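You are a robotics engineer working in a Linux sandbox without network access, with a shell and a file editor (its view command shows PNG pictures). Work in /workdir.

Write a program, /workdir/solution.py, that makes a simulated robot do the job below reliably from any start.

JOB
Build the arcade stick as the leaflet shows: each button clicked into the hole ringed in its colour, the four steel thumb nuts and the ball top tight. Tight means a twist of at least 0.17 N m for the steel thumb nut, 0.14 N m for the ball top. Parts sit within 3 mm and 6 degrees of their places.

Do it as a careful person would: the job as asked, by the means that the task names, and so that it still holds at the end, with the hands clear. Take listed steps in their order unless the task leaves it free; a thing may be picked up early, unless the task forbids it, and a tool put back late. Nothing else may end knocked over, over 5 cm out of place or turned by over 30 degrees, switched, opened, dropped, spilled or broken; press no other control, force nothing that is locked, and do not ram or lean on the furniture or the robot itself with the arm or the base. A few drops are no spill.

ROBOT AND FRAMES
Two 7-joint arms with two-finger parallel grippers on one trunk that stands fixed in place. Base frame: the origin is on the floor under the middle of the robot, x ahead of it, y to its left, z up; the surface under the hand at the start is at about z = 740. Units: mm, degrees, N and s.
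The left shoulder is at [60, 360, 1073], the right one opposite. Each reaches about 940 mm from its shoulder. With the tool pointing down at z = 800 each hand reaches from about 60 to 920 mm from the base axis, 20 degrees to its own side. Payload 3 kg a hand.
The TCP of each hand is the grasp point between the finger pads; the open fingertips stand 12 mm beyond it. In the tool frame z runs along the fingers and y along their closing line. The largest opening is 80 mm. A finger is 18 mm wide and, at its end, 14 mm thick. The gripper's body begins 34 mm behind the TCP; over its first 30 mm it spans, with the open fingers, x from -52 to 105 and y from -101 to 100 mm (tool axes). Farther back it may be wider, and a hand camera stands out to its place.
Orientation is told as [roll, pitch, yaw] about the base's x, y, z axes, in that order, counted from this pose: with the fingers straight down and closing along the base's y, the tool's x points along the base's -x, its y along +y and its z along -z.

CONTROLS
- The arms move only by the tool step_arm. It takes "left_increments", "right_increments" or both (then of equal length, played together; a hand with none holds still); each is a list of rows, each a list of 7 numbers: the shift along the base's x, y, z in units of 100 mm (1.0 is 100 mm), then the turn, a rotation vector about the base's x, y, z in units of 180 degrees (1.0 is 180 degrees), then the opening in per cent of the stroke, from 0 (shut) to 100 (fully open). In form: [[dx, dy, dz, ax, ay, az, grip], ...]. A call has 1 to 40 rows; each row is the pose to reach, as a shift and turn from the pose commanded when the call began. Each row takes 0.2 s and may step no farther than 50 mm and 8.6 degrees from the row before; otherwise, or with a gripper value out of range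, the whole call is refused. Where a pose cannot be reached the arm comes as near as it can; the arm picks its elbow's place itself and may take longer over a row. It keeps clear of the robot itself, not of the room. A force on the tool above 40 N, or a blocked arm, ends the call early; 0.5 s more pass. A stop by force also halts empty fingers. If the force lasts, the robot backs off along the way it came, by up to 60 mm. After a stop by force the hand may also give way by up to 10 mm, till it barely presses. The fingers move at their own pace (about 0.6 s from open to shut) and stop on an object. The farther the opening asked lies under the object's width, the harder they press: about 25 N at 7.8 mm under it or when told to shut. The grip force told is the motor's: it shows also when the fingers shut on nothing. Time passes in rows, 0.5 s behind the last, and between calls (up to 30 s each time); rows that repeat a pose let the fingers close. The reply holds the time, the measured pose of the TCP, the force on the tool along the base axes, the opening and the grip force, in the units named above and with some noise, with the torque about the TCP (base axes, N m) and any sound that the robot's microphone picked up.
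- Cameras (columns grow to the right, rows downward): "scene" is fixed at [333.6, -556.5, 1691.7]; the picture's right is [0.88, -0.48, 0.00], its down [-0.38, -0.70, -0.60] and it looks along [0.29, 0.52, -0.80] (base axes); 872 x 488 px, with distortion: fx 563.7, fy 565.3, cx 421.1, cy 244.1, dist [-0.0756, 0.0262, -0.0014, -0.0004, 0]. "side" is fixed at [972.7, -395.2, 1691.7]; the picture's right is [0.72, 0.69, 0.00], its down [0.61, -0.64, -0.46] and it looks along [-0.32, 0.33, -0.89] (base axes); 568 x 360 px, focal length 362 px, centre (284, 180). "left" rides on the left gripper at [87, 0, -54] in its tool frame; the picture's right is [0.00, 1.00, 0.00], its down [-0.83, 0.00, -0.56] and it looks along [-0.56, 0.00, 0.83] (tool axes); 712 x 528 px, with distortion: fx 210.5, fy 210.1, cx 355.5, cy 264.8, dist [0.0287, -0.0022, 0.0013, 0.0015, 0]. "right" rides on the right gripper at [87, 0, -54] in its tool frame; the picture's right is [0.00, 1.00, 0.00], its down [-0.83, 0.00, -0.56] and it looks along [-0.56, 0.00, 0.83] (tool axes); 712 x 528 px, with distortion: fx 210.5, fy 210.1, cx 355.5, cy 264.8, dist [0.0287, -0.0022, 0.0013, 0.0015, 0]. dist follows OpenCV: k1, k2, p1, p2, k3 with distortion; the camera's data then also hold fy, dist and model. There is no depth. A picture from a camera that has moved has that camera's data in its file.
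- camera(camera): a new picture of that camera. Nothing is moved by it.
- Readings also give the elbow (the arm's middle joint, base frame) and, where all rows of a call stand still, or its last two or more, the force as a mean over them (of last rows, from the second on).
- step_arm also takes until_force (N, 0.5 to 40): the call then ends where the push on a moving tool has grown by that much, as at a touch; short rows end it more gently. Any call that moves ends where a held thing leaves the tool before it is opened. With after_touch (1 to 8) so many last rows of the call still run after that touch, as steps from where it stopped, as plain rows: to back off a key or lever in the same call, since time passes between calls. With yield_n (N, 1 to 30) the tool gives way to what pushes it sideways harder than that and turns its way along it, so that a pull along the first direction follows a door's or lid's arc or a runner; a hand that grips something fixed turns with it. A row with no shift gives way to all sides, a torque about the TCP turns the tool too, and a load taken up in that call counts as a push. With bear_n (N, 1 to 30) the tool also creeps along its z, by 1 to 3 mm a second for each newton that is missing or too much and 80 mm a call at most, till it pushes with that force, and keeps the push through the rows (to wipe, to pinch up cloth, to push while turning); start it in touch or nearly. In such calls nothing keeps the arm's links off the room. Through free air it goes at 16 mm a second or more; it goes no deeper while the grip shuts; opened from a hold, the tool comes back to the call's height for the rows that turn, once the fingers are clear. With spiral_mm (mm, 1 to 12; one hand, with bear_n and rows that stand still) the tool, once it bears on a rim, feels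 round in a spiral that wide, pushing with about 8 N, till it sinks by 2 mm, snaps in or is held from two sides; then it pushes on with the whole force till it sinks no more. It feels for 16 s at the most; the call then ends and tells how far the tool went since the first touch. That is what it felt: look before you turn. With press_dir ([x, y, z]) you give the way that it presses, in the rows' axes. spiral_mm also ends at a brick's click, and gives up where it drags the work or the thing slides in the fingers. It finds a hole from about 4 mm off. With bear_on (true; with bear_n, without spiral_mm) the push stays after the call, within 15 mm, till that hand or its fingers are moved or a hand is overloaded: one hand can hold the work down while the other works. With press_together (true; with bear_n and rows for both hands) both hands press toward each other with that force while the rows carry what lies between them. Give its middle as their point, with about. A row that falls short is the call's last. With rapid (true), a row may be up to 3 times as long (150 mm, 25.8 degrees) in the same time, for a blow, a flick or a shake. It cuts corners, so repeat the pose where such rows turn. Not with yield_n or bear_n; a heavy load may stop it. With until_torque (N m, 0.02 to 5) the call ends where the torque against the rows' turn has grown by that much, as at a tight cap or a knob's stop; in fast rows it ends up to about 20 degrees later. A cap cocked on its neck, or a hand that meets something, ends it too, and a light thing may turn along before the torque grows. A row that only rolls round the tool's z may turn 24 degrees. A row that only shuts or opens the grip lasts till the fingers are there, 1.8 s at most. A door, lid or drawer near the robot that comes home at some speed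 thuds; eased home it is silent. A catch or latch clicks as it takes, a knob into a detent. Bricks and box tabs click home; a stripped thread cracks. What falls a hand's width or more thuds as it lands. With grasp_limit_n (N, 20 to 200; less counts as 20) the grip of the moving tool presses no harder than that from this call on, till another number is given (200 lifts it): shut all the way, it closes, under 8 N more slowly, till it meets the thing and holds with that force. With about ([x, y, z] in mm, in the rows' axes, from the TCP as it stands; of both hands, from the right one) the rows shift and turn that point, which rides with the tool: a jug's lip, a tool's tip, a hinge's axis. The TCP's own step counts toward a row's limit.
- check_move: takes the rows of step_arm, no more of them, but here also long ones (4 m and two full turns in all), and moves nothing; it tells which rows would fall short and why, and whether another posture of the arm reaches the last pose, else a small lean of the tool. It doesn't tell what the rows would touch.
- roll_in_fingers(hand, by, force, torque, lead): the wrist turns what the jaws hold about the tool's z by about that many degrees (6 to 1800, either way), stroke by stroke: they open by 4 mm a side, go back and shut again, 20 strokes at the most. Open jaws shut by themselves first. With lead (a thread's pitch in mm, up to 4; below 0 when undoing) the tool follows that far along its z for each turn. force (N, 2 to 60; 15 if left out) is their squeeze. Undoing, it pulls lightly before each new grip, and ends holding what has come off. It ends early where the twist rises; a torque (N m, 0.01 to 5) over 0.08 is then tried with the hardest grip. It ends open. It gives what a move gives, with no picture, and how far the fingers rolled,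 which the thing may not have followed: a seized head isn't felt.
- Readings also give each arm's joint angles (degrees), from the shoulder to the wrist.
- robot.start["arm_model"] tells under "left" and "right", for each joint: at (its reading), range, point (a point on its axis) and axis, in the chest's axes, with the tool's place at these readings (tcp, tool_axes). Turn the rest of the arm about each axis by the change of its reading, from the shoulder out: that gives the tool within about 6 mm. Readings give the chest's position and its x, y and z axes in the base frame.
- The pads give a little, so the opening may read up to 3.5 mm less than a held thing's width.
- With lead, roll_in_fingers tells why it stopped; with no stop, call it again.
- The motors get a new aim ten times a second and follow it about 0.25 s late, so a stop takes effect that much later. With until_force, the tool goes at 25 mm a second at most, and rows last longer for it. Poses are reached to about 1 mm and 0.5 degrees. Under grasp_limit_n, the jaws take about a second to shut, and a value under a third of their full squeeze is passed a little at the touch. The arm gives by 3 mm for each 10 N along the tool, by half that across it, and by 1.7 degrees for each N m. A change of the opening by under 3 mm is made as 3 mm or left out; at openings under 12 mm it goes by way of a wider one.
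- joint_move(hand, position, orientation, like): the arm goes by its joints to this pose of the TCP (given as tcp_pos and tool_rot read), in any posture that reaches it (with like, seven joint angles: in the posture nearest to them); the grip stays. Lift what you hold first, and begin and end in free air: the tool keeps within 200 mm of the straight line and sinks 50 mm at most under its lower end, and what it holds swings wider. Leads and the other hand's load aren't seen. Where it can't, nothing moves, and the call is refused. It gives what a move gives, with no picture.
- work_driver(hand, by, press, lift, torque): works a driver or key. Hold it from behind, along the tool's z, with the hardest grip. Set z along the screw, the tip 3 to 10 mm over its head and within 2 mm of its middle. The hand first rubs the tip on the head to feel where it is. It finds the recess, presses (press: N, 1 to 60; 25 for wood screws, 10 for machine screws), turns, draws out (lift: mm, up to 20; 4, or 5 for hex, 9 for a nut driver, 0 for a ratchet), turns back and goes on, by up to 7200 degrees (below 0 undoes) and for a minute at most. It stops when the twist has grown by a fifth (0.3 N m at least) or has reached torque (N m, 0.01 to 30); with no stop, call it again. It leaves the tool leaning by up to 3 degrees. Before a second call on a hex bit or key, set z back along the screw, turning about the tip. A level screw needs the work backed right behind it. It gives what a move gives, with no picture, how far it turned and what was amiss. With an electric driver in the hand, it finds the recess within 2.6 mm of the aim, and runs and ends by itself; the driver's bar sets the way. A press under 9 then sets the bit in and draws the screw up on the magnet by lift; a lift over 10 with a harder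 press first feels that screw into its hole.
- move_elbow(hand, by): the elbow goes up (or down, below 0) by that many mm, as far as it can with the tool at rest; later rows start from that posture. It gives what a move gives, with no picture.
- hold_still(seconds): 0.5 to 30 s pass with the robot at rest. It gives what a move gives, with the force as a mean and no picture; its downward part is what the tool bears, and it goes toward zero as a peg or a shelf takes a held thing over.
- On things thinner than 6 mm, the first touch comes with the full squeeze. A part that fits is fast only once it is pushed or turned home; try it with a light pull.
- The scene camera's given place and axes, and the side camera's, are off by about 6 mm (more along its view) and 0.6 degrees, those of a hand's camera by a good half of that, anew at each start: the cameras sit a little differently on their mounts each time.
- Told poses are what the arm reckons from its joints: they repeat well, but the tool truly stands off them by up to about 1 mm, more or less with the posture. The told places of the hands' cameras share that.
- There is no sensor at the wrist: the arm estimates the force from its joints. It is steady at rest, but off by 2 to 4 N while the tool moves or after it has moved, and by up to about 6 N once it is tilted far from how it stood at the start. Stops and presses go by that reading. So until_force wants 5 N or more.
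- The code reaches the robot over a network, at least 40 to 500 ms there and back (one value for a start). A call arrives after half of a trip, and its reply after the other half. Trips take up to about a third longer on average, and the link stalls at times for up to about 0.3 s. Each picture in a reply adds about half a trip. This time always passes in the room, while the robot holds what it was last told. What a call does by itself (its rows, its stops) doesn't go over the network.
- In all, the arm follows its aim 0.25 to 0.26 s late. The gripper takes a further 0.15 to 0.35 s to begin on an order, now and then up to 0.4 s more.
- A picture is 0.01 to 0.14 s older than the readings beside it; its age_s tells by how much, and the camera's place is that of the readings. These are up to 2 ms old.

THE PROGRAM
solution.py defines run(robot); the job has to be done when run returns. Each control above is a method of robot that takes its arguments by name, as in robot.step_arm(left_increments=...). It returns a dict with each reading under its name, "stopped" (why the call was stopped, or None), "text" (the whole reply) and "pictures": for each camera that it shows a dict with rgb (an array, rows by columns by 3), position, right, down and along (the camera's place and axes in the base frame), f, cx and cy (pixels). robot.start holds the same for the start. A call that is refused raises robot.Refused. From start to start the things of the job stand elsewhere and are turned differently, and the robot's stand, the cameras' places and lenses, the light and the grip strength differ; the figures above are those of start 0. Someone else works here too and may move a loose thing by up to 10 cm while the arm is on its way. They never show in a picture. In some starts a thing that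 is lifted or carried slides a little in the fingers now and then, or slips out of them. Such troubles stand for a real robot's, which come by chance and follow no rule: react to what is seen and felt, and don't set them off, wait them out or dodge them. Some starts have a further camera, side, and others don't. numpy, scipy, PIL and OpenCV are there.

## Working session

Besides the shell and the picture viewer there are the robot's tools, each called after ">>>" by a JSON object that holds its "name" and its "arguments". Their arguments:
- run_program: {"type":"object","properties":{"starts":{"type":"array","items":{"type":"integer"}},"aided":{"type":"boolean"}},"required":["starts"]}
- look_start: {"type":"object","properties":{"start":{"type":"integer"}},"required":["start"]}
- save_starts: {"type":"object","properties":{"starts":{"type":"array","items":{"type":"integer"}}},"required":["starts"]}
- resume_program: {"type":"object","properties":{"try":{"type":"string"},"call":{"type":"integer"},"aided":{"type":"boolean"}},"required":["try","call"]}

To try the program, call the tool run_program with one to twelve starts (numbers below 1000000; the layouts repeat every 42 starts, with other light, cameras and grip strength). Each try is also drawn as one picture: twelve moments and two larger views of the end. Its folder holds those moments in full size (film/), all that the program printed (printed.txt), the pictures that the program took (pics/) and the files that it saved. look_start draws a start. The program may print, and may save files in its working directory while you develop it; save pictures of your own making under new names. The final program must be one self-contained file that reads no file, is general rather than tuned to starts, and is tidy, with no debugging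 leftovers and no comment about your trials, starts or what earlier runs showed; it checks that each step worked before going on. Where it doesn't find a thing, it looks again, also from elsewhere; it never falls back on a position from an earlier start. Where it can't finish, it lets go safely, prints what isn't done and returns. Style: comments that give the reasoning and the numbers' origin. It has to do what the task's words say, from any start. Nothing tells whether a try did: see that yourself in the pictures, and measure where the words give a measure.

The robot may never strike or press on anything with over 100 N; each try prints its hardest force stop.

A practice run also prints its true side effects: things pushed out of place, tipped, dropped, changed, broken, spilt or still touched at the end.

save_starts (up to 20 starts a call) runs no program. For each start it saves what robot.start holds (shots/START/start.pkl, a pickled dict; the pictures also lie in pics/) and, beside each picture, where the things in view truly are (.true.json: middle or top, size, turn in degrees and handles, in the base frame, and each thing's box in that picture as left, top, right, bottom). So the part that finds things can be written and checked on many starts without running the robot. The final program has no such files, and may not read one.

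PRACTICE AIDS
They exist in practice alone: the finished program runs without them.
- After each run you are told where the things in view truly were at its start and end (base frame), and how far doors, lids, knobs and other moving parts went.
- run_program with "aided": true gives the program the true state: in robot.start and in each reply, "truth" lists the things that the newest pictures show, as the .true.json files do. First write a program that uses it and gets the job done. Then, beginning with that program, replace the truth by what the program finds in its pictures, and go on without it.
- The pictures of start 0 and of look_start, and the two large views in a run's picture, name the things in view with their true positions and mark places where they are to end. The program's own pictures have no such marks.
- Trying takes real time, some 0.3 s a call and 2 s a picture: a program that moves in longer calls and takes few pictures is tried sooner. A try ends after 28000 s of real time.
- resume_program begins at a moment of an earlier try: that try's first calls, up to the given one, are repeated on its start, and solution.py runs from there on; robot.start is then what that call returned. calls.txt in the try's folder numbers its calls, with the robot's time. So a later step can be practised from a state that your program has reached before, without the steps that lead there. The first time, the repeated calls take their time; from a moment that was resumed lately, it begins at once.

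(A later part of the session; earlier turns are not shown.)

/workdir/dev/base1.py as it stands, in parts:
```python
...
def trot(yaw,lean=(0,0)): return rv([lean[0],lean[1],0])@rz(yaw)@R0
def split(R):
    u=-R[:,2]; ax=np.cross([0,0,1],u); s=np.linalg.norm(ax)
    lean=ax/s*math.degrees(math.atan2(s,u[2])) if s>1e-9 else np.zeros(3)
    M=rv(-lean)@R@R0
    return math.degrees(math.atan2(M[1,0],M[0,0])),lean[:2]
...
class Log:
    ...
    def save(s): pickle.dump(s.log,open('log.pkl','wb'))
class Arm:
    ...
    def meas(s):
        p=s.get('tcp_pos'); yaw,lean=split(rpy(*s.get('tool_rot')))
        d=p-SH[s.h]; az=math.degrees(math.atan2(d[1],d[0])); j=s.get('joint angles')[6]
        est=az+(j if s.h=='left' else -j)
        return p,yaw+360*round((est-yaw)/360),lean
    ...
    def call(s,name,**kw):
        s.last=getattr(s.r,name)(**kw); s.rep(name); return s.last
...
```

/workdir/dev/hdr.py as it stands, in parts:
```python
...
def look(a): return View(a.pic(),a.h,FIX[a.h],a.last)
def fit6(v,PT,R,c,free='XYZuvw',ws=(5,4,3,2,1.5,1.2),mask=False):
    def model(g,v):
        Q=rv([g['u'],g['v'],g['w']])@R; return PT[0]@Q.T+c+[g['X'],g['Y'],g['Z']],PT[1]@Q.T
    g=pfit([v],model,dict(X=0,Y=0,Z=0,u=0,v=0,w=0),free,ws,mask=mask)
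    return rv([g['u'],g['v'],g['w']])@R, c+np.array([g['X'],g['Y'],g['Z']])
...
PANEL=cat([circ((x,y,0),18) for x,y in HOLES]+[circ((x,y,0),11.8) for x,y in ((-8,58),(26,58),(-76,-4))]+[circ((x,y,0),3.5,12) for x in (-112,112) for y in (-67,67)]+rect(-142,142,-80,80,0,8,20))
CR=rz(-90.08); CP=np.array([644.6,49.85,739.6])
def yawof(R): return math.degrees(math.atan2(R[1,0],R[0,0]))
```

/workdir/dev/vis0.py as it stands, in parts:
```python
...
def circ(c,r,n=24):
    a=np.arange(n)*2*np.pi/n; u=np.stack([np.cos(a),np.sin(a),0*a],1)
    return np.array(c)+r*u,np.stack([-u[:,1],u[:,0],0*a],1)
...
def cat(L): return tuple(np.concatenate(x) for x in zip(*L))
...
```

```bash
cd /workdir && ls && ls dev runs && cat dev/base1.py
```

```text
dev
pics
runs
shots
solution.py
start0
tl.py
dev:
__pycache__
base0.py
base1.py
e1.py
fix0L.npy
fix0R.npy
hdr.py
m1.py
m2.py
m3.py
m4.py
src
view.py
vis0.py

runs:
004_start0
005_start0
006_start0
007_start0
008_start0
009_start0
010_start0
import math, time, pickle
import numpy as np, cv2
from scipy.spatial.transform import Rotation as Rot
np.set_printoptions(precision=2,suppress=True,linewidth=200)
R0=np.diag([-1.,1,-1])
def rv(v): return Rot.from_rotvec(v,degrees=True).as_matrix()
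def rz(a): return rv([0,0,a])
def rpy(r,p,y): return Rot.from_euler('xyz',[r,p,y],degrees=True).as_matrix()@R0
def trot(yaw,lean=(0,0)): return rv([lean[0],lean[1],0])@rz(yaw)@R0
def split(R):
    u=-R[:,2]; ax=np.cross([0,0,1],u); s=np.linalg.norm(ax)
    lean=ax/s*math.degrees(math.atan2(s,u[2])) if s>1e-9 else np.zeros(3)
    M=rv(-lean)@R@R0
    return math.degrees(math.atan2(M[1,0],M[0,0])),lean[:2]
def pitch(yaw,a):
    "lean about the closing line; a>0 points the camera more steeply down"
    return (rz(yaw)@np.array([0,a,0.]))[:2]
SH={'left':np.array([60,360,1073.]),'right':np.array([60,-360,1073.])}
class Log:
    def __init__(s,robot):
        s.r=robot; s.start=robot.start; s.log=[('start',{},robot.start)]; s.Refused=robot.Refused
    def __getattr__(s,n):
        f=getattr(s.r,n)
        def g(**k):
            r=f(**k); s.log.append((n,k,r)); return r
        return g
    def save(s): pickle.dump(s.log,open('log.pkl','wb'))
class Arm:
    def __init__(s,robot,h):
        s.r=robot; s.h=h; s.last=robot.start; s.sync(); s.grip=s.last[h+'_grip_width']; s.v=True
    def get(s,k): return np.array(s.last[s.h+'_'+k],float)
    def meas(s):
        p=s.get('tcp_pos'); yaw,lean=split(rpy(*s.get('tool_rot')))
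        d=p-SH[s.h]; az=math.degrees(math.atan2(d[1],d[0])); j=s.get('joint angles')[6]
        est=az+(j if s.h=='left' else -j)
        return p,yaw+360*round((est-yaw)/360),lean
    def sync(s): s.p,s.yaw,s.lean=s.meas()
    @property
    def R(s): return trot(s.yaw,s.lean)
    def go(s,p=None,yaw=None,lean=None,g=None,step=45,ang=8,hold=0,**kw):
        p=s.p if p is None else np.array(p,float); yaw=s.yaw if yaw is None else yaw
        lean=s.lean if lean is None else np.array(lean,float); g=s.grip if g is None else g
        if abs(yaw-s.yaw)>170:
            s.go((p+s.p)/2,(yaw+s.yaw)/2,(lean+s.lean)/2,g,step,ang)
        n=max(1,int(math.ceil(max(np.linalg.norm(p-s.p)/step,math.hypot(yaw-s.yaw,np.linalg.norm(lean-s.lean))/ang))))
        rows=[]
        for k in range(1,n+1):
            t=k/n; R=trot(s.yaw+t*(yaw-s.yaw),s.lean+t*(lean-s.lean))
            rows.append([float(x) for x in list((p-s.p)*t/100)+list(Rot.from_matrix(R@s.R.T).as_rotvec()/math.pi)+[min(100,max(0,g/0.8))]])
        rows+=[rows[-1]]*hold
        s.last=s.r.step_arm(**{s.h+'_increments':rows},**kw); s.grip=g
        m=s.meas()
        if s.last['stopped'] or np.linalg.norm(m[0]-p)>4 or abs(m[1]-yaw)>3 or 'bear_n' in kw: s.sync()
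        else: s.p,s.yaw,s.lean=p,yaw,lean
        s.rep(f'go {p} {yaw:.1f}')
        return s.last
    def rep(s,tag=''):
        m=s.meas()
        extra=[l for l in s.last['text'].split('\n') if not l.startswith(('left_','right_','time_s','chest','stops so far','left joints','right joints'))]
        if s.v: print(len(s.r.log)-1,s.h[0],tag,'->',m[0],round(m[1],1),m[2],'F',s.get('contact_force'),'M',s.get('moment'),'w',s.get('grip_width'),s.get('finger_force'),'t',s.last['time_s'],*extra)
    def by(s,d,**kw): return s.go(s.p+np.array(d,float),**kw)
    def call(s,name,**kw):
        s.last=getattr(s.r,name)(**kw); s.rep(name); return s.last
    def pic(s,c=None):
        r=s.r.camera(camera=c or s.h); print(len(s.r.log)-1,'pic'); return r['pictures'][c or s.h]
```

```bash
cd /workdir && cat dev/vis0.py dev/hdr.py dev/e1.py dev/view.py tl.py
```

```text
import pickle, math
import numpy as np, cv2
from scipy.optimize import least_squares
from scipy.ndimage import map_coordinates
from base1 import *
class View:
    def __init__(s,pic,name='',fix=None,read=None):
        s.rgb=pic['rgb']; s.name=name; s.read=read
        s.f=np.array([pic['f'],pic.get('fy',pic['f'])]); s.c=np.array([pic['cx'],pic['cy']]); s.dist=np.array(pic.get('dist',np.zeros(5)),float)
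        s.R0=Rot.from_matrix(np.array([pic['right'],pic['down'],pic['along']]).T).as_matrix(); s.p0=np.array(pic['position'],float)
        s.set(np.zeros(6) if fix is None else fix)
        s.img=cv2.GaussianBlur(s.rgb.astype(np.float32),(0,0),0.6)
    def set(s,fix):
        s.R=s.R0@rv(fix[3:]); s.p=s.p0+s.R0@fix[:3]
    def proj(s,P):
        q=(np.asarray(P,float)-s.p)@s.R; z=np.maximum(q[...,2],1e-3); x=q[...,0]/z; y=q[...,1]/z
        r=x*x+y*y; r=np.minimum(r,9); k1,k2,p1,p2,_=s.dist; k=1+k1*r+k2*r*r
        return np.stack([x*k+2*p1*x*y+p2*(r+2*x*x),y*k+p1*(r+2*y*y)+2*p2*x*y],-1)*s.f+s.c
    def ray(s,uv):
        uv=np.asarray(uv,float); K=np.array([[s.f[0],0,s.c[0]],[0,s.f[1],s.c[1]],[0,0,1]])
        n=cv2.undistortPointsIter(uv.reshape(-1,1,2),K,s.dist,None,None,(3,20,1e-6)).reshape(uv.shape)
        return np.concatenate([n,np.ones(n.shape[:-1]+(1,))],-1)@s.R.T
    def onz(s,uv,z):
        d=s.ray(uv); return s.p+d*((z-s.p[2])/d[...,2])[...,None]
    def ortho(s,T,xr,yr,z,k=4):
        x,y=np.meshgrid(np.arange(xr[0],xr[1],1/k),np.arange(yr[1],yr[0],-1/k))
        P=np.stack([x,y,np.full_like(x,z)],-1)@T[0].T+T[1]
        uv=s.proj(P).astype(np.float32)
        return cv2.remap(s.rgb,uv[...,0],uv[...,1],cv2.INTER_CUBIC)
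    def sample(s,uv):
        sh=uv.shape[:-1]; u=uv.reshape(-1,2)
        return np.stack([map_coordinates(s.img[...,c],[u[:,1],u[:,0]],order=1,mode='nearest') for c in range(3)],-1).reshape(sh+(3,))
def load(run):
    import glob
    log=pickle.load(open(glob.glob(f'/workdir/runs/{run:03d}_*/log.pkl')[0],'rb')); V={}; last=None
    for i,(n,k,r) in enumerate(log):
        if 'left_tcp_pos' in r: last=r
        if n=='camera': V[i]=View(r['pictures'][k['camera']],k['camera'],read=last)
    return V
def save(im,f='m'): cv2.imwrite(f'/workdir/pics/{f}.png',np.ascontiguousarray(im[...,::-1]))
def grid(im,xr,yr,k,step=10):
    im=im.copy()
    for x in range(int(math.ceil(xr[0]/step))*step,int(xr[1]),step):
        u=int(round((x-xr[0])*k)); im[::4,u]=(0,255,255); cv2.putText(im,str(x),(u+1,10),0,0.35,(255,0,255),1)
    for y in range(int(math.ceil(yr[0]/step))*step,int(yr[1]),step):
        v=min(im.shape[0]-1,int(round((yr[1]-y)*k))); im[v,::4]=(0,255,255); cv2.putText(im,str(y),(1,v-1),0,0.35,(255,0,255),1)
    return im
def edges(v,P,T,w,pol=None):
    "strongest colour step across the curve; returns measured px, normals, strength"
    uv=v.proj(P); t=v.proj(P+0.05*T)-uv; t/=np.linalg.norm(t,axis=1,keepdims=True)+1e-9
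    n=np.stack([t[:,1],-t[:,0]],1)
    s=np.arange(-w-0.75,w+0.76,0.25)
    prof=sum(v.sample(uv[:,None]+s[None,:,None]*n[:,None]+a*t[:,None]) for a in (-0.8,0,0.8))/3
    d=prof[:,4:]-prof[:,:-4]; s=s[2:-2]
    g=np.linalg.norm(d,axis=2)
    if pol is not None: g=np.where((d.sum(2)*np.reshape(pol,(-1,1)))>=0,g,0)
    k=g[:,1:-1].argmax(1)+1; i=np.arange(len(P)); a,b,c=g[i,k-1],g[i,k],g[i,k+1]
    off=s[k]+0.25*np.clip(0.5*(a-c)/np.minimum(a-2*b+c,-1e-6),-1,1)
    ok=(b>=a)&(b>=c)&(uv[:,0]>8)&(uv[:,1]>8)&(uv[:,0]<v.rgb.shape[1]-8)&(uv[:,1]<v.rgb.shape[0]-8)
    return uv+off[:,None]*n,n,b*ok
def circ(c,r,n=24):
    a=np.arange(n)*2*np.pi/n; u=np.stack([np.cos(a),np.sin(a),0*a],1)
    return np.array(c)+r*u,np.stack([-u[:,1],u[:,0],0*a],1)
def line(a,b,n=10):
    a=np.array(a,float);b=np.array(b,float); t=((np.arange(n)+.5)/n)[:,None]
    return a+(b-a)*t,np.tile((b-a)/np.linalg.norm(b-a),(n,1))
def cat(L): return tuple(np.concatenate(x) for x in zip(*L))
def fmask(uv):
    u,v=uv[:,0],uv[:,1]; d=np.abs(u-356)
    return (v>470)|((v>325)&(d>78)&(d<135+(v-325)*1.2))
def overlay(v,P,k=2,crop=None,col=(0,255,255)):
    im=cv2.resize(v.rgb,None,fx=k,fy=k,interpolation=cv2.INTER_CUBIC)
    for u in v.proj(P): cv2.circle(im,tuple(np.clip((u*k+(k-1)/2)*16,-1e5,1e5).astype(int)),12,col,-1,cv2.LINE_AA,4)
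    if crop: im=im[crop[1]*k:crop[3]*k,crop[0]*k:crop[2]*k]
    return im[::-1,::-1]
def tri(obs):
    A=np.zeros((3,3));B=np.zeros(3)
    for v,uv in obs:
        d=v.ray(np.array(uv,float)); d/=np.linalg.norm(d);M=np.eye(3)-np.outer(d,d);A+=M;B+=M@v.p
    return np.linalg.solve(A,B)
def gam(im,g=0.55): return (255*(im/255.)**g).astype(np.uint8)
def rect(x0,x1,y0,y1,z,m,n):
    return [line((x0+m,y0,z),(x1-m,y0,z),n),line((x1,y0+m,z),(x1,y1-m,z),n),line((x1-m,y1,z),(x0+m,y1,z),n),line((x0,y1-m,z),(x0,y0+m,z),n)]
def casemodel():
    L=rect(-125,125,-80,80,46,25,20)+rect(4,86,-24,14,6.2,2,16)+[circ((x,-5,14),5,16) for x in (12,78)]
    for s in (-1.23,1.23):
        for k in (-31.9,31.9): L+=[line((-76+k+s,-16,16),(-76+k+s,8,16),6),line((-88,-4+k+s,16),(-64,-4+k+s,16),6)]
    return cat(L)
def pfit(vs,model,g,free=None,ws=(3,2.5,2,1.5,1.5,1.2),thr=5,mask=True):
    names=[k for k in g if free is None or k in free]; x=np.array([g[k] for k in names],float)
    for w in ws:
        M=[]
        for v in vs:
            P,T=model({**g,**dict(zip(names,x))},v); m,n,s=edges(v,P,T,w); M.append((m,n,(s>thr)&(~fmask(m) if mask else True)))
        def res(y):
            gg={**g,**dict(zip(names,y))}
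            return np.concatenate([((v.proj(model(gg,v)[0])-m)*n).sum(1)[ok] for v,(m,n,ok) in zip(vs,M)])
        r=least_squares(res,x,loss='cauchy',f_scale=max(0.4,w/4),max_nfev=15); x=r.x
    g={**g,**dict(zip(names,x))}
    print({k:round(float(g[k]),2) for k in names},round(np.median(np.abs(r.fun)),3),len(r.fun))
    return g
import sys; sys.path.insert(0,'/workdir/dev')
from vis0 import *
FIX={'left':np.load('/workdir/dev/fix0L.npy'),'right':np.load('/workdir/dev/fix0R.npy')}
def look(a): return View(a.pic(),a.h,FIX[a.h],a.last)
def fit6(v,PT,R,c,free='XYZuvw',ws=(5,4,3,2,1.5,1.2),mask=False):
    def model(g,v):
        Q=rv([g['u'],g['v'],g['w']])@R; return PT[0]@Q.T+c+[g['X'],g['Y'],g['Z']],PT[1]@Q.T
    g=pfit([v],model,dict(X=0,Y=0,Z=0,u=0,v=0,w=0),free,ws,mask=mask)
    return rv([g['u'],g['v'],g['w']])@R, c+np.array([g['X'],g['Y'],g['Z']])
BOARD=cat(rect(-40,40,-18,18,0,3,16)+[circ((-33,0,0),1.9,12),circ((33,0,0),2.9,12)])
HOLES=[(-18,8),(-18,-30),(20,20),(20,-18),(58,20),(58,-18),(96,14),(96,-24)]
PANEL=cat([circ((x,y,0),18) for x,y in HOLES]+[circ((x,y,0),11.8) for x,y in ((-8,58),(26,58),(-76,-4))]+[circ((x,y,0),3.5,12) for x in (-112,112) for y in (-67,67)]+rect(-142,142,-80,80,0,8,20))
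CR=rz(-90.08); CP=np.array([644.6,49.85,739.6])
def yawof(R): return math.degrees(math.atan2(R[1,0],R[0,0]))
def run(robot):
    robot=Log(robot)
    L=Arm(robot,'left'); R=Arm(robot,'right')
    L.go([488,104,880],-90); L.go([488,104,800],g=50); v=look(L)
    Q,c=fit6(v,BOARD,rz(90),np.array([488,104,741.5]),'XYZw')
    L.go([c[0],c[1],760],yawof(Q)-180); L.by([0,0,-12],until_force=6); L.by([0,0,0.5]); L.go(g=0,hold=4); L.pic()
    z=L.meas()[0][2]
    L.by([0,0,60],step=15); v=look(L); m=L.meas()
    Q,c=fit6(v,BOARD,Q,c+[0,0,m[0][2]-z]); Rt=trot(m[1],m[2]); h=Rt.T@(c-m[0]); HQ=Rt.T@Q; print('inhand',h,HQ)
    L.by([0,0,60])
    Rt=CR@HQ.T; yaw,ln=split(Rt); p=CP+CR@[45,-5,15.7]-Rt@h
    L.go(p+[0,0,100],yaw,ln); L.go(p+[0,0,14],step=20); L.pic(); L.go(p-[0,0,3],until_force=6); L.pic(); print('goal',p)
    L.go(g=50,hold=2); L.by([0,0,70]); L.pic()
    # panel
    Q=rz(-5.09); c=np.array([639.6,320.62,769.43])
    L.go([640,200,900],0,(0,0),g=32)
    p=c+Q@[1,-5,3.5]; yaw=-5.09-34.4-90
    L.go(p+[0,0,60],yaw); v=look(L); Q,c=fit6(v,PANEL,Q,c); p=c+Q@[1,-5,4.5]
    L.go(p+[0,0,18]); L.go(p,until_force=8); L.pic(); L.go(g=0,hold=4); L.call('hold_still',seconds=1); z=L.meas()[0][2]
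    L.by([0,0,80],step=10); L.call('hold_still',seconds=1); v=look(L); m=L.meas()
    Q,c=fit6(v,PANEL,Q,c+[0,0,m[0][2]-z]); Rt=trot(m[1],m[2]); h=Rt.T@(c-m[0]); HQ=Rt.T@Q; print('inhand',h,HQ)
    L.pic('scene'); L.pic('side')
    robot.save()
import cv2,sys,numpy as np
def show(files,out,scale=1,rot=True,cols=2,crop=None):
    ims=[]
    for f in files:
        im=cv2.imread(f)
        if crop: im=im[crop[1]:crop[3],crop[0]:crop[2]]
        if rot: im=im[::-1,::-1]
        im=cv2.resize(im,None,fx=scale,fy=scale,interpolation=cv2.INTER_CUBIC if scale>1 else cv2.INTER_AREA)
        cv2.putText(im,f.split('/')[-1],(3,14),0,0.5,(0,255,255),1)
        ims.append(im)
    H=max(i.shape[0] for i in ims);W=max(i.shape[1] for i in ims)
    ims=[cv2.copyMakeBorder(i,0,H-i.shape[0],0,W-i.shape[1],cv2.BORDER_CONSTANT) for i in ims]
    cols=min(cols,len(ims))
    while len(ims)%cols: ims.append(np.zeros_like(ims[0]))
    cv2.imwrite(out,np.vstack([np.hstack(ims[i:i+cols]) for i in range(0,len(ims),cols)]))
if __name__=='__main__':
    import argparse
    a=argparse.ArgumentParser();a.add_argument('f',nargs='+');a.add_argument('-s',type=float,default=1);a.add_argument('-r',action='store_true');a.add_argument('-c',type=int,default=2);a.add_argument('-o',default='/workdir/pics/m.png');a.add_argument('-k',type=int,nargs=4)
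    a=a.parse_args();show(a.f,a.o,a.s,a.r,a.c,a.k)
import json,glob,sys
def things(s):
    out={}
    for f in sorted(glob.glob(f'shots/{s}/pics/*.true.json')):
        for t in json.load(open(f))['things']:
            out[(t['name'],tuple(t.get('centre',t.get('top',[]))))]=t
    return list(out.values())
if __name__=='__main__':
    for s in sys.argv[1:]:
        print('start',s)
        for t in sorted(things(s),key=lambda t:t['name']):
            print('  ',{k:v for k,v in t.items() if k!='box'})
```

```bash
cd /workdir && ls dev/src; ls runs/010_start0 runs/010_start0/pics; cat runs/010_start0/calls.txt | tail -15; cat runs/010_start0/printed.txt | cut -c1-220 | tail -30; ls start0/pics; python3 tl.py 0
```

```text
runs/010_start0:
calls.txt
film
film.png
log.pkl
pics
printed.txt
solution.py

runs/010_start0/pics:
045_left.json
045_left.png
051_left.json
051_left.png
054_left.json
054_left.png
061_left.json
061_left.png
063_left.json
063_left.png
067_left.json
067_left.png
071_left.json
071_left.png
074_left.json
074_left.png
081_left.json
081_left.png
082_scene.json
082_scene.png
083_side.json
083_side.png
52 77.5 s step_arm
53 77.9 s camera
54 81.3 s step_arm
55 85.7 s step_arm
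56 86.1 s camera
57 87.5 s step_arm
58 89.1 s step_arm
59 89.6 s camera
60 92.0 s step_arm
61 93.8 s hold_still
62 96.3 s step_arm
63 98.1 s hold_still
64 98.5 s camera
65 99.0 s camera
66 99.5 s camera
 [ 0.01  0.   -1.  ]]
11 l go [487.9 103.8 873. ] -90.4 -> [487.7 104.4 873.1] -90.3 [ 0.2 -0.1] F [-0.3  0.3  0.7] M [ 0.   -0.15 -0.2 ] w 34.9 25.3 t 63.0
12 l go [563.89  54.78 869.6 ] -0.4 -> [564.1  55.2 869.4] -0.7 [-0.4 -0.4] F [-0.7  0.7 -0.1] M [-0.15 -0.11 -0.08] w 34.9 25.2 t 66.4
13 l go [639.88   5.76 866.19] 89.7 -> [639.7   6.5 866.3] 89.3 [-0.41 -0.6 ] F [-0.7  0.   0.1] M [-0.2  -0.05 -0.19] w 34.9 25.2 t 69.7
14 l go [639.88   5.76 780.19] 89.7 -> [640.2   6.4 779.9] 89.8 [-0.5 -0.4] F [-0.3  0.1  0.6] M [-0.05 -0.04 -0.15] w 34.9 25.1 t 71.5
15 pic
16 l go [639.88   5.76 763.19] 89.7 -> [639.9   5.2 766.3] 89.8 [-0.5 -0.4] F [-1.3  0.4  1.3] M [-0.05 -0.08 -0.03] w 34.9 25.4 t 73.8 stopped in row 1 (left hand): the force on the tool changed by as much as was asked;
17 pic
goal [639.88   5.76 766.19]
18 l go [639.9   5.2 766.3] 89.8 -> [640.3   6.  766.1] 89.8 [-0.5 -0.4] F [-1.7  0.4 -0.1] M [-0.21 -0.21 -0.04] w 49.9 0.0 t 76.3
19 l go [639.9   5.2 836.3] 89.8 -> [639.4   6.6 835.7] 89.8 [-0.5 -0.4] F [-0.4  1.1 -0.9] M [-0.25 -0.12 -0.01] w 49.9 0.0 t 77.5
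20 pic
21 l go [640. 200. 900.] 0.0 -> [639.5 200.4 899.8] -0.3 [-0.1 -0.1] F [-1.6 -0.3 -0.7] M [-0.03 -0.27  0.01] w 31.9 0.1 t 81.3
22 l go [640.15 315.55 832.93] -129.5 -> [640.1 316.5 832.9] -129.9 [0.14 0.01] F [-1.3 -0.7  0.1] M [-0.03 -0.17  0.  ] w 31.9 0.1 t 85.7
23 pic
{'X': 0.16, 'Y': -0.12, 'Z': 0.4, 'u': 0.06, 'v': 0.01, 'w': -0.02} 0.137 352
24 l go [640.31 315.43 792.32] -129.5 -> [640.8 316.8 792.2] -129.8 [0.14 0.01] F [-0.7  0.7  0.3] M [-0.18 -0.11 -0.01] w 31.9 0.1 t 87.5
25 l go [640.31 315.43 774.32] -129.5 -> [640.9 316.9 773.9] -129.8 [0.14 0.01] F [-0.2 -0.1  0.4] M [-0.06 -0.07 -0.12] w 31.9 0.0 t 89.1
26 pic
27 l go [640.31 315.43 774.32] -129.5 -> [640.9 316.9 774.2] -129.8 [0.14 0.01] F [0.1 0.1 0.2] M [-0.06 -0.09 -0.12] w 20.4 25.0 t 92.0
28 l hold_still -> [640.9 316.8 774.2] -129.8 [0.14 0.01] F [ 0.  -0.3  0.1] M [-0.06 -0.21 -0.13] w 20.2 25.3 t 93.8
29 l go [640.31 315.43 854.32] -129.5 -> [640.1 316.8 853.7] -129.8 [0.14 0.01] F [-0.8 -0.8 -2.4] M [-0.1  -0.11 -0.06] w 20.2 24.9 t 96.3
30 l hold_still -> [640.2 316.7 853.8] -129.8 [0.14 0.01] F [-1.1 -0.9 -2.1] M [-0.1  -0.13 -0.07] w 20.2 25.2 t 98.1
31 pic
{'X': 0.12, 'Y': 1.59, 'Z': -0.14, 'u': -0.11, 'v': 0.01, 'w': -2.57} 0.165 283
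inhand [ 3.93 -3.69  4.53] [[ 0.53  0.85  0.  ]
 [ 0.85 -0.53 -0.  ]
 [-0.    0.   -1.  ]]
32 pic
33 pic
000_left.json
000_left.png
000_right.json
000_right.png
000_scene.json
000_scene.png
000_side.json
000_side.png
start 0
   {'name': 'blue arcade button', 'centre': [831.0, -246.0, 755.0], 'size': [33.0, 33.0, 30.0], 'yaw': 111.0, 'tilt': 0, 'foot_top_z': [740.0, 770.0]}
   {'name': 'blue arcade button', 'centre': [521.0, -289.0, 755.0], 'size': [33.0, 33.0, 30.0], 'yaw': 172.0, 'tilt': 0, 'foot_top_z': [740.0, 770.0]}
   {'name': 'control panel', 'centre': [640.0, 321.0, 768.0], 'size': [284.0, 160.0, 4.0], 'yaw': -5.0, 'tilt': 0, 'foot_top_z': [766.0, 770.0]}
   {'name': 'dust washer', 'centre': [798.0, -54.0, 757.0], 'size': [38.0, 38.0, 2.0], 'yaw': -91.0, 'tilt': 0, 'foot_top_z': [756.0, 758.0]}
   {'name': 'encoder board', 'centre': [819.0, 66.0, 759.0], 'size': [80.0, 36.0, 12.0], 'yaw': 74.0, 'tilt': 21, 'foot_top_z': [744.0, 775.0]}
   {'name': 'lever unit', 'centre': [780.0, 168.0, 780.0], 'size': [56.0, 56.0, 81.0], 'yaw': -93.0, 'tilt': 0, 'foot_top_z': [740.0, 821.0]}
   {'name': 'red arcade button', 'centre': [701.0, -300.0, 755.0], 'size': [33.0, 33.0, 30.0], 'yaw': 42.0, 'tilt': 0, 'foot_top_z': [740.0, 770.0]}
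   {'name': 'red arcade button', 'centre': [657.0, -134.0, 755.0], 'size': [33.0, 33.0, 30.0], 'yaw': -95.0, 'tilt': 0, 'foot_top_z': [740.0, 770.0]}
   {'name': 'shaft sleeve', 'centre': [745.0, -236.0, 757.0], 'size': [14.0, 14.0, 35.0], 'yaw': 2.0, 'tilt': 0, 'foot_top_z': [740.0, 775.0]}
   {'name': 'steel thumb nut', 'centre': [597.0, -183.0, 746.0], 'size': [22.0, 22.0, 13.0], 'yaw': 176.0, 'tilt': 0, 'foot_top_z': [740.0, 753.0]}
   {'name': 'steel thumb nut', 'centre': [502.0, -60.0, 746.0], 'size': [22.0, 22.0, 13.0], 'yaw': 147.0, 'tilt': 0, 'foot_top_z': [740.0, 753.0]}
   {'name': 'steel thumb nut', 'centre': [431.0, -184.0, 746.0], 'size': [22.0, 22.0, 13.0], 'yaw': 165.0, 'tilt': 0, 'foot_top_z': [740.0, 753.0]}
   {'name': 'steel thumb nut', 'centre': [450.0, -83.0, 746.0], 'size': [22.0, 22.0, 13.0], 'yaw': -133.0, 'tilt': 0, 'foot_top_z': [740.0, 753.0]}
   {'name': 'white arcade button', 'centre': [825.0, -371.0, 755.0], 'size': [33.0, 33.0, 30.0], 'yaw': 86.0, 'tilt': 0, 'foot_top_z': [740.0, 770.0]}
   {'name': 'white arcade button', 'centre': [731.0, -187.0, 755.0], 'size': [33.0, 33.0, 30.0], 'yaw': 168.0, 'tilt': 0, 'foot_top_z': [740.0, 770.0]}
   {'name': 'yellow arcade button', 'centre': [667.0, -227.0, 755.0], 'size': [33.0, 33.0, 30.0], 'yaw': -96.0, 'tilt': 0, 'foot_top_z': [740.0, 770.0]}
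```

View /workdir/start0/pics/000_scene.png

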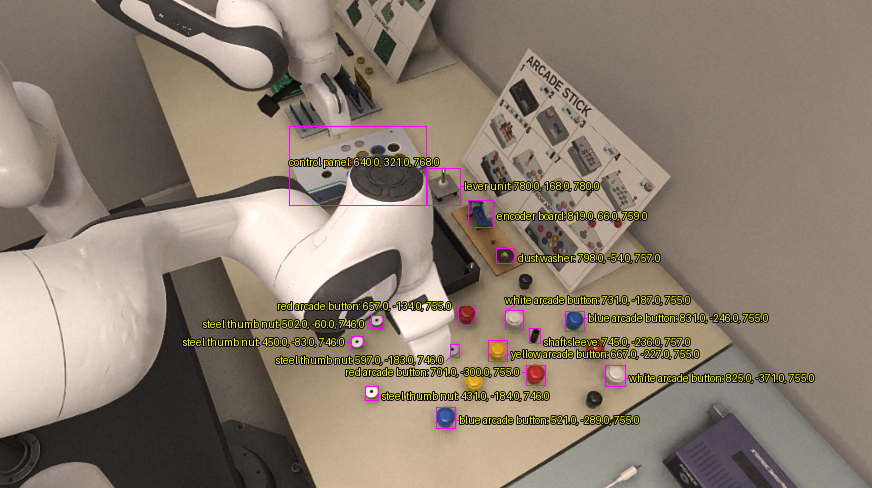

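```bash
cd /workdir && python3 dev/view.py runs/010_start0/pics/082_scene.png runs/010_start0/pics/083_side.png runs/010_start0/pics/081_left.png runs/010_start0/pics/067_left.png -c 2
```

```text
(no output)
```

View /workdir/pics/m.png

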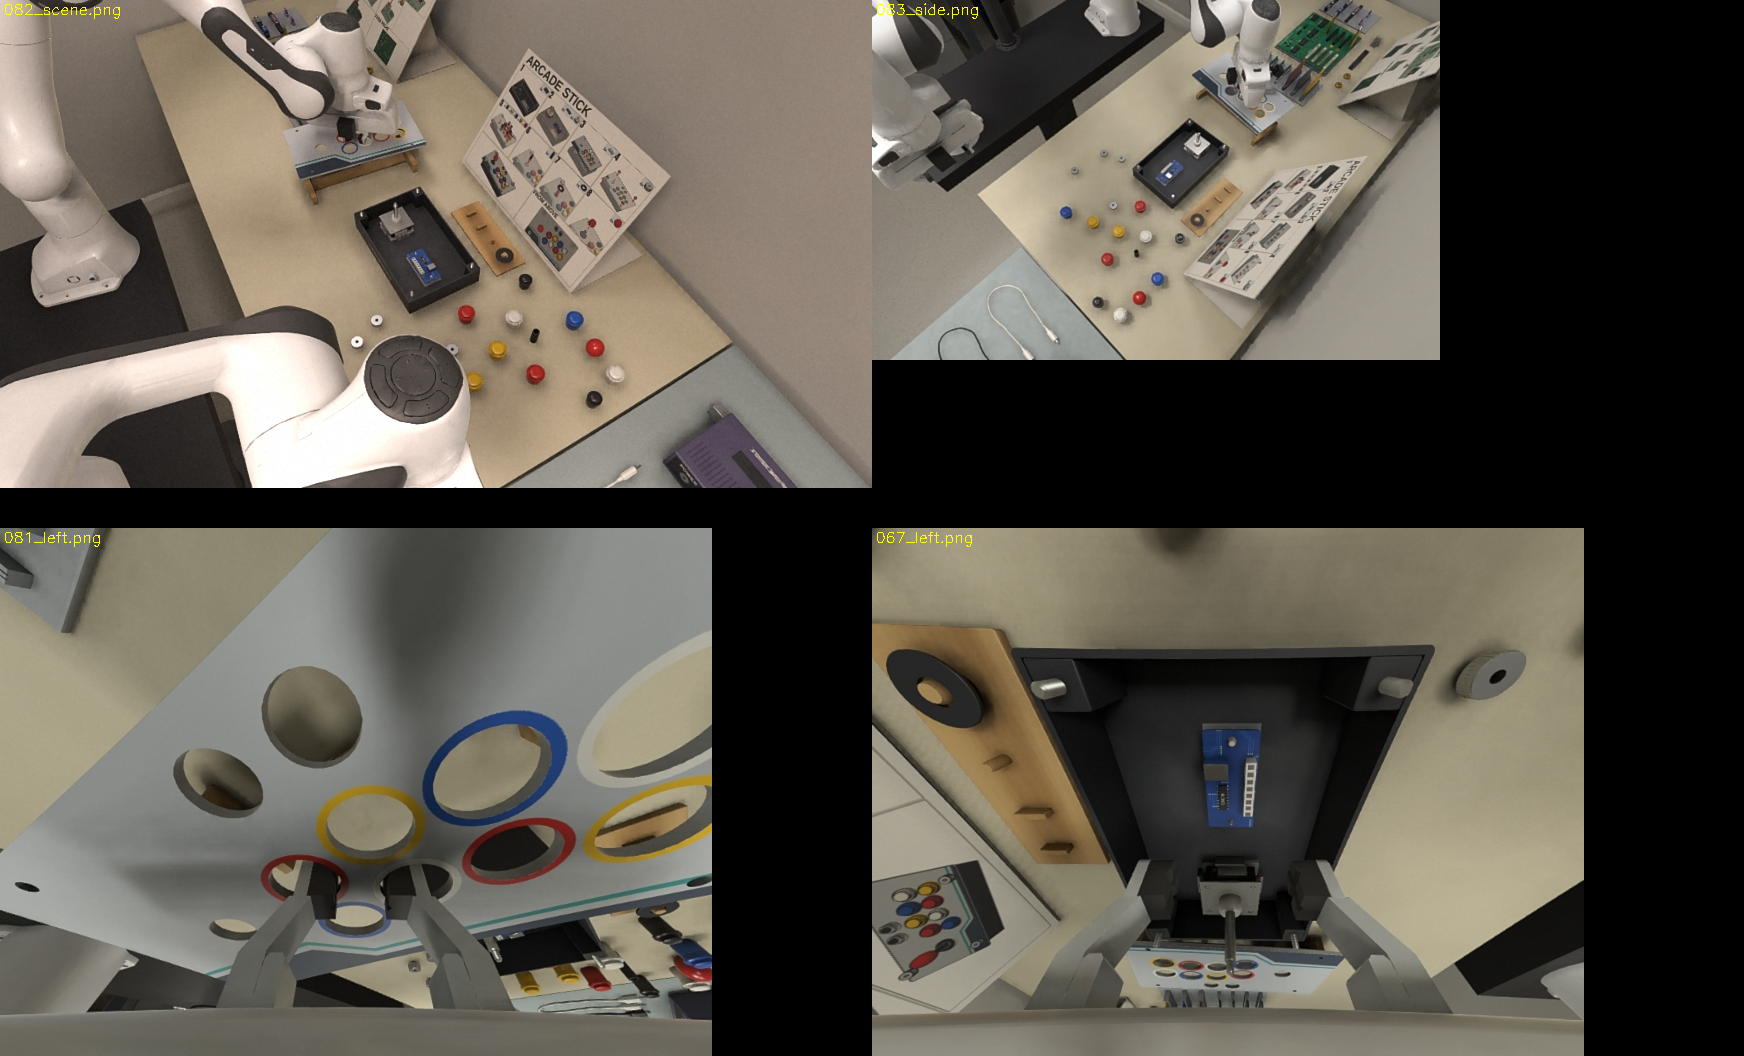

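```bash
cd /workdir && cat > dev/e1.py <<'EOF'
def run(robot):
    robot=Log(robot)
    L=Arm(robot,'left'); R=Arm(robot,'right'); L.grip=0
    v=look(L); m=L.meas(); Rt=trot(m[1],m[2])
    Q,c=fit6(v,PANEL,rz(-7.7),m[0]+Rt@[3.93,-3.69,4.53]); h=Rt.T@(c-m[0]); HQ=Rt.T@Q; print('inhand',h)
    L.by([0,0,30])
    Rt=CR@HQ.T; yaw,ln=split(Rt); yaw+=360*round((L.yaw-83-yaw)/360); p=CP+CR@[0,0,50]-Rt@h
    L.go(p+[0,0,80],yaw,ln,step=30,ang=5); v=look(L); m=L.meas(); Rt=trot(m[1],m[2])
    Q,c=fit6(v,PANEL,Rt@HQ,m[0]+Rt@h); print(c,yawof(Q),CP,yawof(CR))
    L.go(p+[0,0,48],step=20); L.pic(); L.go(p+[0,0,17],until_force=6); v=look(L); m=L.meas(); Rt=trot(m[1],m[2])
    Q,c=fit6(v,PANEL,Rt@HQ,m[0]+Rt@h); print(c,yawof(Q),CP,yawof(CR))
    L.go(p+[0,0,-2],until_force=6); print('goal',p); L.pic(); L.pic('scene')
    robot.save()
EOF
cat dev/hdr.py dev/e1.py > solution.py
```

```text
(no output)
```

>>> {"name": "resume_program", "arguments": {"try": "runs/010_start0", "call": 63}}

```text
start 0: the program ran to its end; ended at 112 s after 11 calls; force stops 0; side effects: as panel is still touched; picture: runs/011_start0/film.png
truly, at the start (base frame, mm): lever unit middle [780.0, 168.0, 780.0], turned -93.0 degrees; encoder board middle [819.0, 66.0, 759.0], turned 74.0 degrees; shaft sleeve middle [745.0, -236.0, 757.0], turned 2.0 degrees; dust washer middle [798.0, -54.0, 757.0], turned -91.0 degrees; control panel middle [640.0, 321.0, 768.0], turned -5.0 degrees; steel thumb nut middle [597.0, -183.0, 746.0], turned 176.0 degrees; steel thumb nut middle [502.0, -60.0, 746.0], turned 147.0 degrees; steel thumb nut middle [431.0, -184.0, 746.0], turned 165.0 degrees; steel thumb nut middle [450.0, -83.0, 746.0], turned -133.0 degrees; red arcade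 button middle [701.0, -300.0, 755.0], turned 42.0 degrees; yellow arcade button middle [667.0, -227.0, 755.0], turned -96.0 degrees; blue arcade button middle [831.0, -246.0, 755.0], turned 111.0 degrees; white arcade button middle [825.0, -371.0, 755.0], turned 86.0 degrees; blue arcade button middle [521.0, -289.0, 755.0], turned 172.0 degrees; white arcade button middle [731.0, -187.0, 755.0], turned 168.0 degrees; red arcade button middle [657.0, -134.0, 755.0], turned -95.0 degrees
truly, at the end (base frame, mm): lever unit middle [641.0, 126.0, 786.0], turned -90.0 degrees; encoder board middle [640.0, 6.0, 760.0], turned -90.0 degrees; shaft sleeve middle [745.0, -236.0, 757.0], turned 2.0 degrees; dust washer middle [798.0, -54.0, 757.0], turned -91.0 degrees; control panel middle [645.0, 50.0, 788.0], turned -90.0 degrees; steel thumb nut middle [597.0, -183.0, 746.0], turned 176.0 degrees; steel thumb nut middle [502.0, -60.0, 746.0], turned 147.0 degrees; steel thumb nut middle [431.0, -184.0, 746.0], turned 165.0 degrees; steel thumb nut middle [450.0, -83.0, 746.0], turned -133.0 degrees; red arcade button middle [701.0, -300.0, 755.0], turned 42.0 degrees; yellow arcade button middle [667.0, -227.0, 755.0], turned -96.0 degrees; blue arcade button middle [831.0, -246.0, 755.0], turned 111.0 degrees; white arcade button middle [825.0, -371.0, 755.0], turned 86.0 degrees; blue arcade button middle [521.0, -289.0, 755.0], turned 172.0 degrees; white arcade button middle [731.0, -187.0, 755.0], turned 168.0 degrees; red arcade button middle [657.0, -134.0, 755.0], turned -95.0 degrees
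1 pic
{'X': -0.08, 'Y': -0.23, 'Z': 0.12, 'u': -0.05, 'v': 0.03, 'w': 0.05} 0.175 282
inhand [ 3.7  -3.6   4.41]
2 l go [640.3 316.8 883.8] -129.8 -> [640.3 316.6 883.3] -129.8 [0.14 0.01] F [-1.1 -0.4 -2.3] M [-0.17 -0.15  0.01] w 20.2 25.0 t 99.7
3 l go [639.53  48.78 874.  ] -212.2 -> [640.1  48.5 874. ] -211.8 [-0.14 -0.03] F [-0.8  0.8 -1.5] M [-0.23 -0.15 -0.09] w 20.2 24.6 t 104.0
4 pic
{'X': -1.02, 'Y': -0.15, 'Z': 0.17, 'u': 0.02, 'v': -0.01, 'w': -0.15} 0.163 280
[644.13  49.45 869.76] -89.79964678676342 [644.6   49.85 739.6 ] -90.08000000000001
5 l go [639.53  48.78 842.  ] -212.2 -> [639.6  48.6 841.7] -211.9 [-0.05 -0.08] F [ 0.6  1.2 -1.5] M [-0.19 -0.01  0.02] w 20.2 25.0 t 105.8
6 pic
7 l go [639.53  48.78 811.  ] -212.2 -> [639.7  48.8 810.9] -211.8 [-0.11 -0.17] F [-1.1  0.6 -2.1] M [-0.18 -0.08 -0.1 ] w 20.2 25.1 t 108.4
8 pic
{'X': -0.3, 'Y': -0.31, 'Z': 0.07, 'u': -0.01, 'v': 0.13, 'w': -0.11} 0.171 282
[644.46  49.6  806.57] -89.7606324521414 [644.6   49.85 739.6 ] -90.08000000000001
9 l go [639.53  48.78 792.  ] -212.2 -> [640.3  48.2 794. ] -211.9 [-0.11 -0.17] F [-2.5  1.6  5.3] M [-0.03  0.   -0.06] w 20.2 24.8 t 111.0 stopped in row 1 (left hand): the force on the tool changed by as much as was asked; the commanded pose now lies on the row's line, as far along as the tool got
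goal [639.53  48.78 794.  ]
10 pic
11 pic
```

```bash
cd /workdir && cat > dev/e1.py <<'EOF'
def nutfit(v,c):
    PT=cat([circ((0,0,0),10.9,24),circ((0,0,0),2.8,12)])
    return fit6(v,PT,np.eye(3),np.array(c,float),'XY')[1]
def run(robot):
    robot=Log(robot)
    L=Arm(robot,'left'); R=Arm(robot,'right'); L.grip=0
    L.go(g=32,hold=3); L.by([0,0,60],step=20); v=look(L); Q,c=fit6(v,PANEL,CR,CP+[0,0,50]); print(c,yawof(Q))
    L.by([0,0,60]); L.go([450,420,1050],0,(0,0))
    R.go([502,-60,900],-90,(0,0),g=40); R.go([502,-60,785]); v=look(R); n=nutfit(v,[502,-60,752.7])
    R.go([n[0],n[1],753]); R.go(g=0,hold=4); R.by([0,0,90]); v=look(R); m=R.meas(); n=nutfit(v,m[0]+[0,0,-0.3]); print('inhand',n-m[0])
    s=c+Q@[112,-67,8.5]
    R.go(s+[0,0,30]); v=look(R);  m=R.meas(); n=nutfit(v,m[0]+[0,0,-0.3]); print('inhand',n-m[0]); Q,c=fit6(v,PANEL,Q,c,mask=True); print(c,yawof(Q))
    s=c+Q@[112,-67,8.5]; d=(n-m[0])*[1,1,0]
    R.go(s-d+[0,0,17]); R.pic(); R.go(s-d+[0,0,8],until_force=5); R.pic()
    robot.save()
    for i in range(3):
        R.call('roll_in_fingers',hand='right',by=1800,torque=0.25,lead=1.0); R.pic()
        robot.save()
        if 'twist' in R.last['text'] and i: break
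    R.pic('scene')
    robot.save()
EOF
cat dev/hdr.py dev/e1.py > solution.py; tail -3 runs/011_start0/calls.txt
```

```text
72 111.0 s step_arm
73 111.4 s camera
74 111.9 s camera
```

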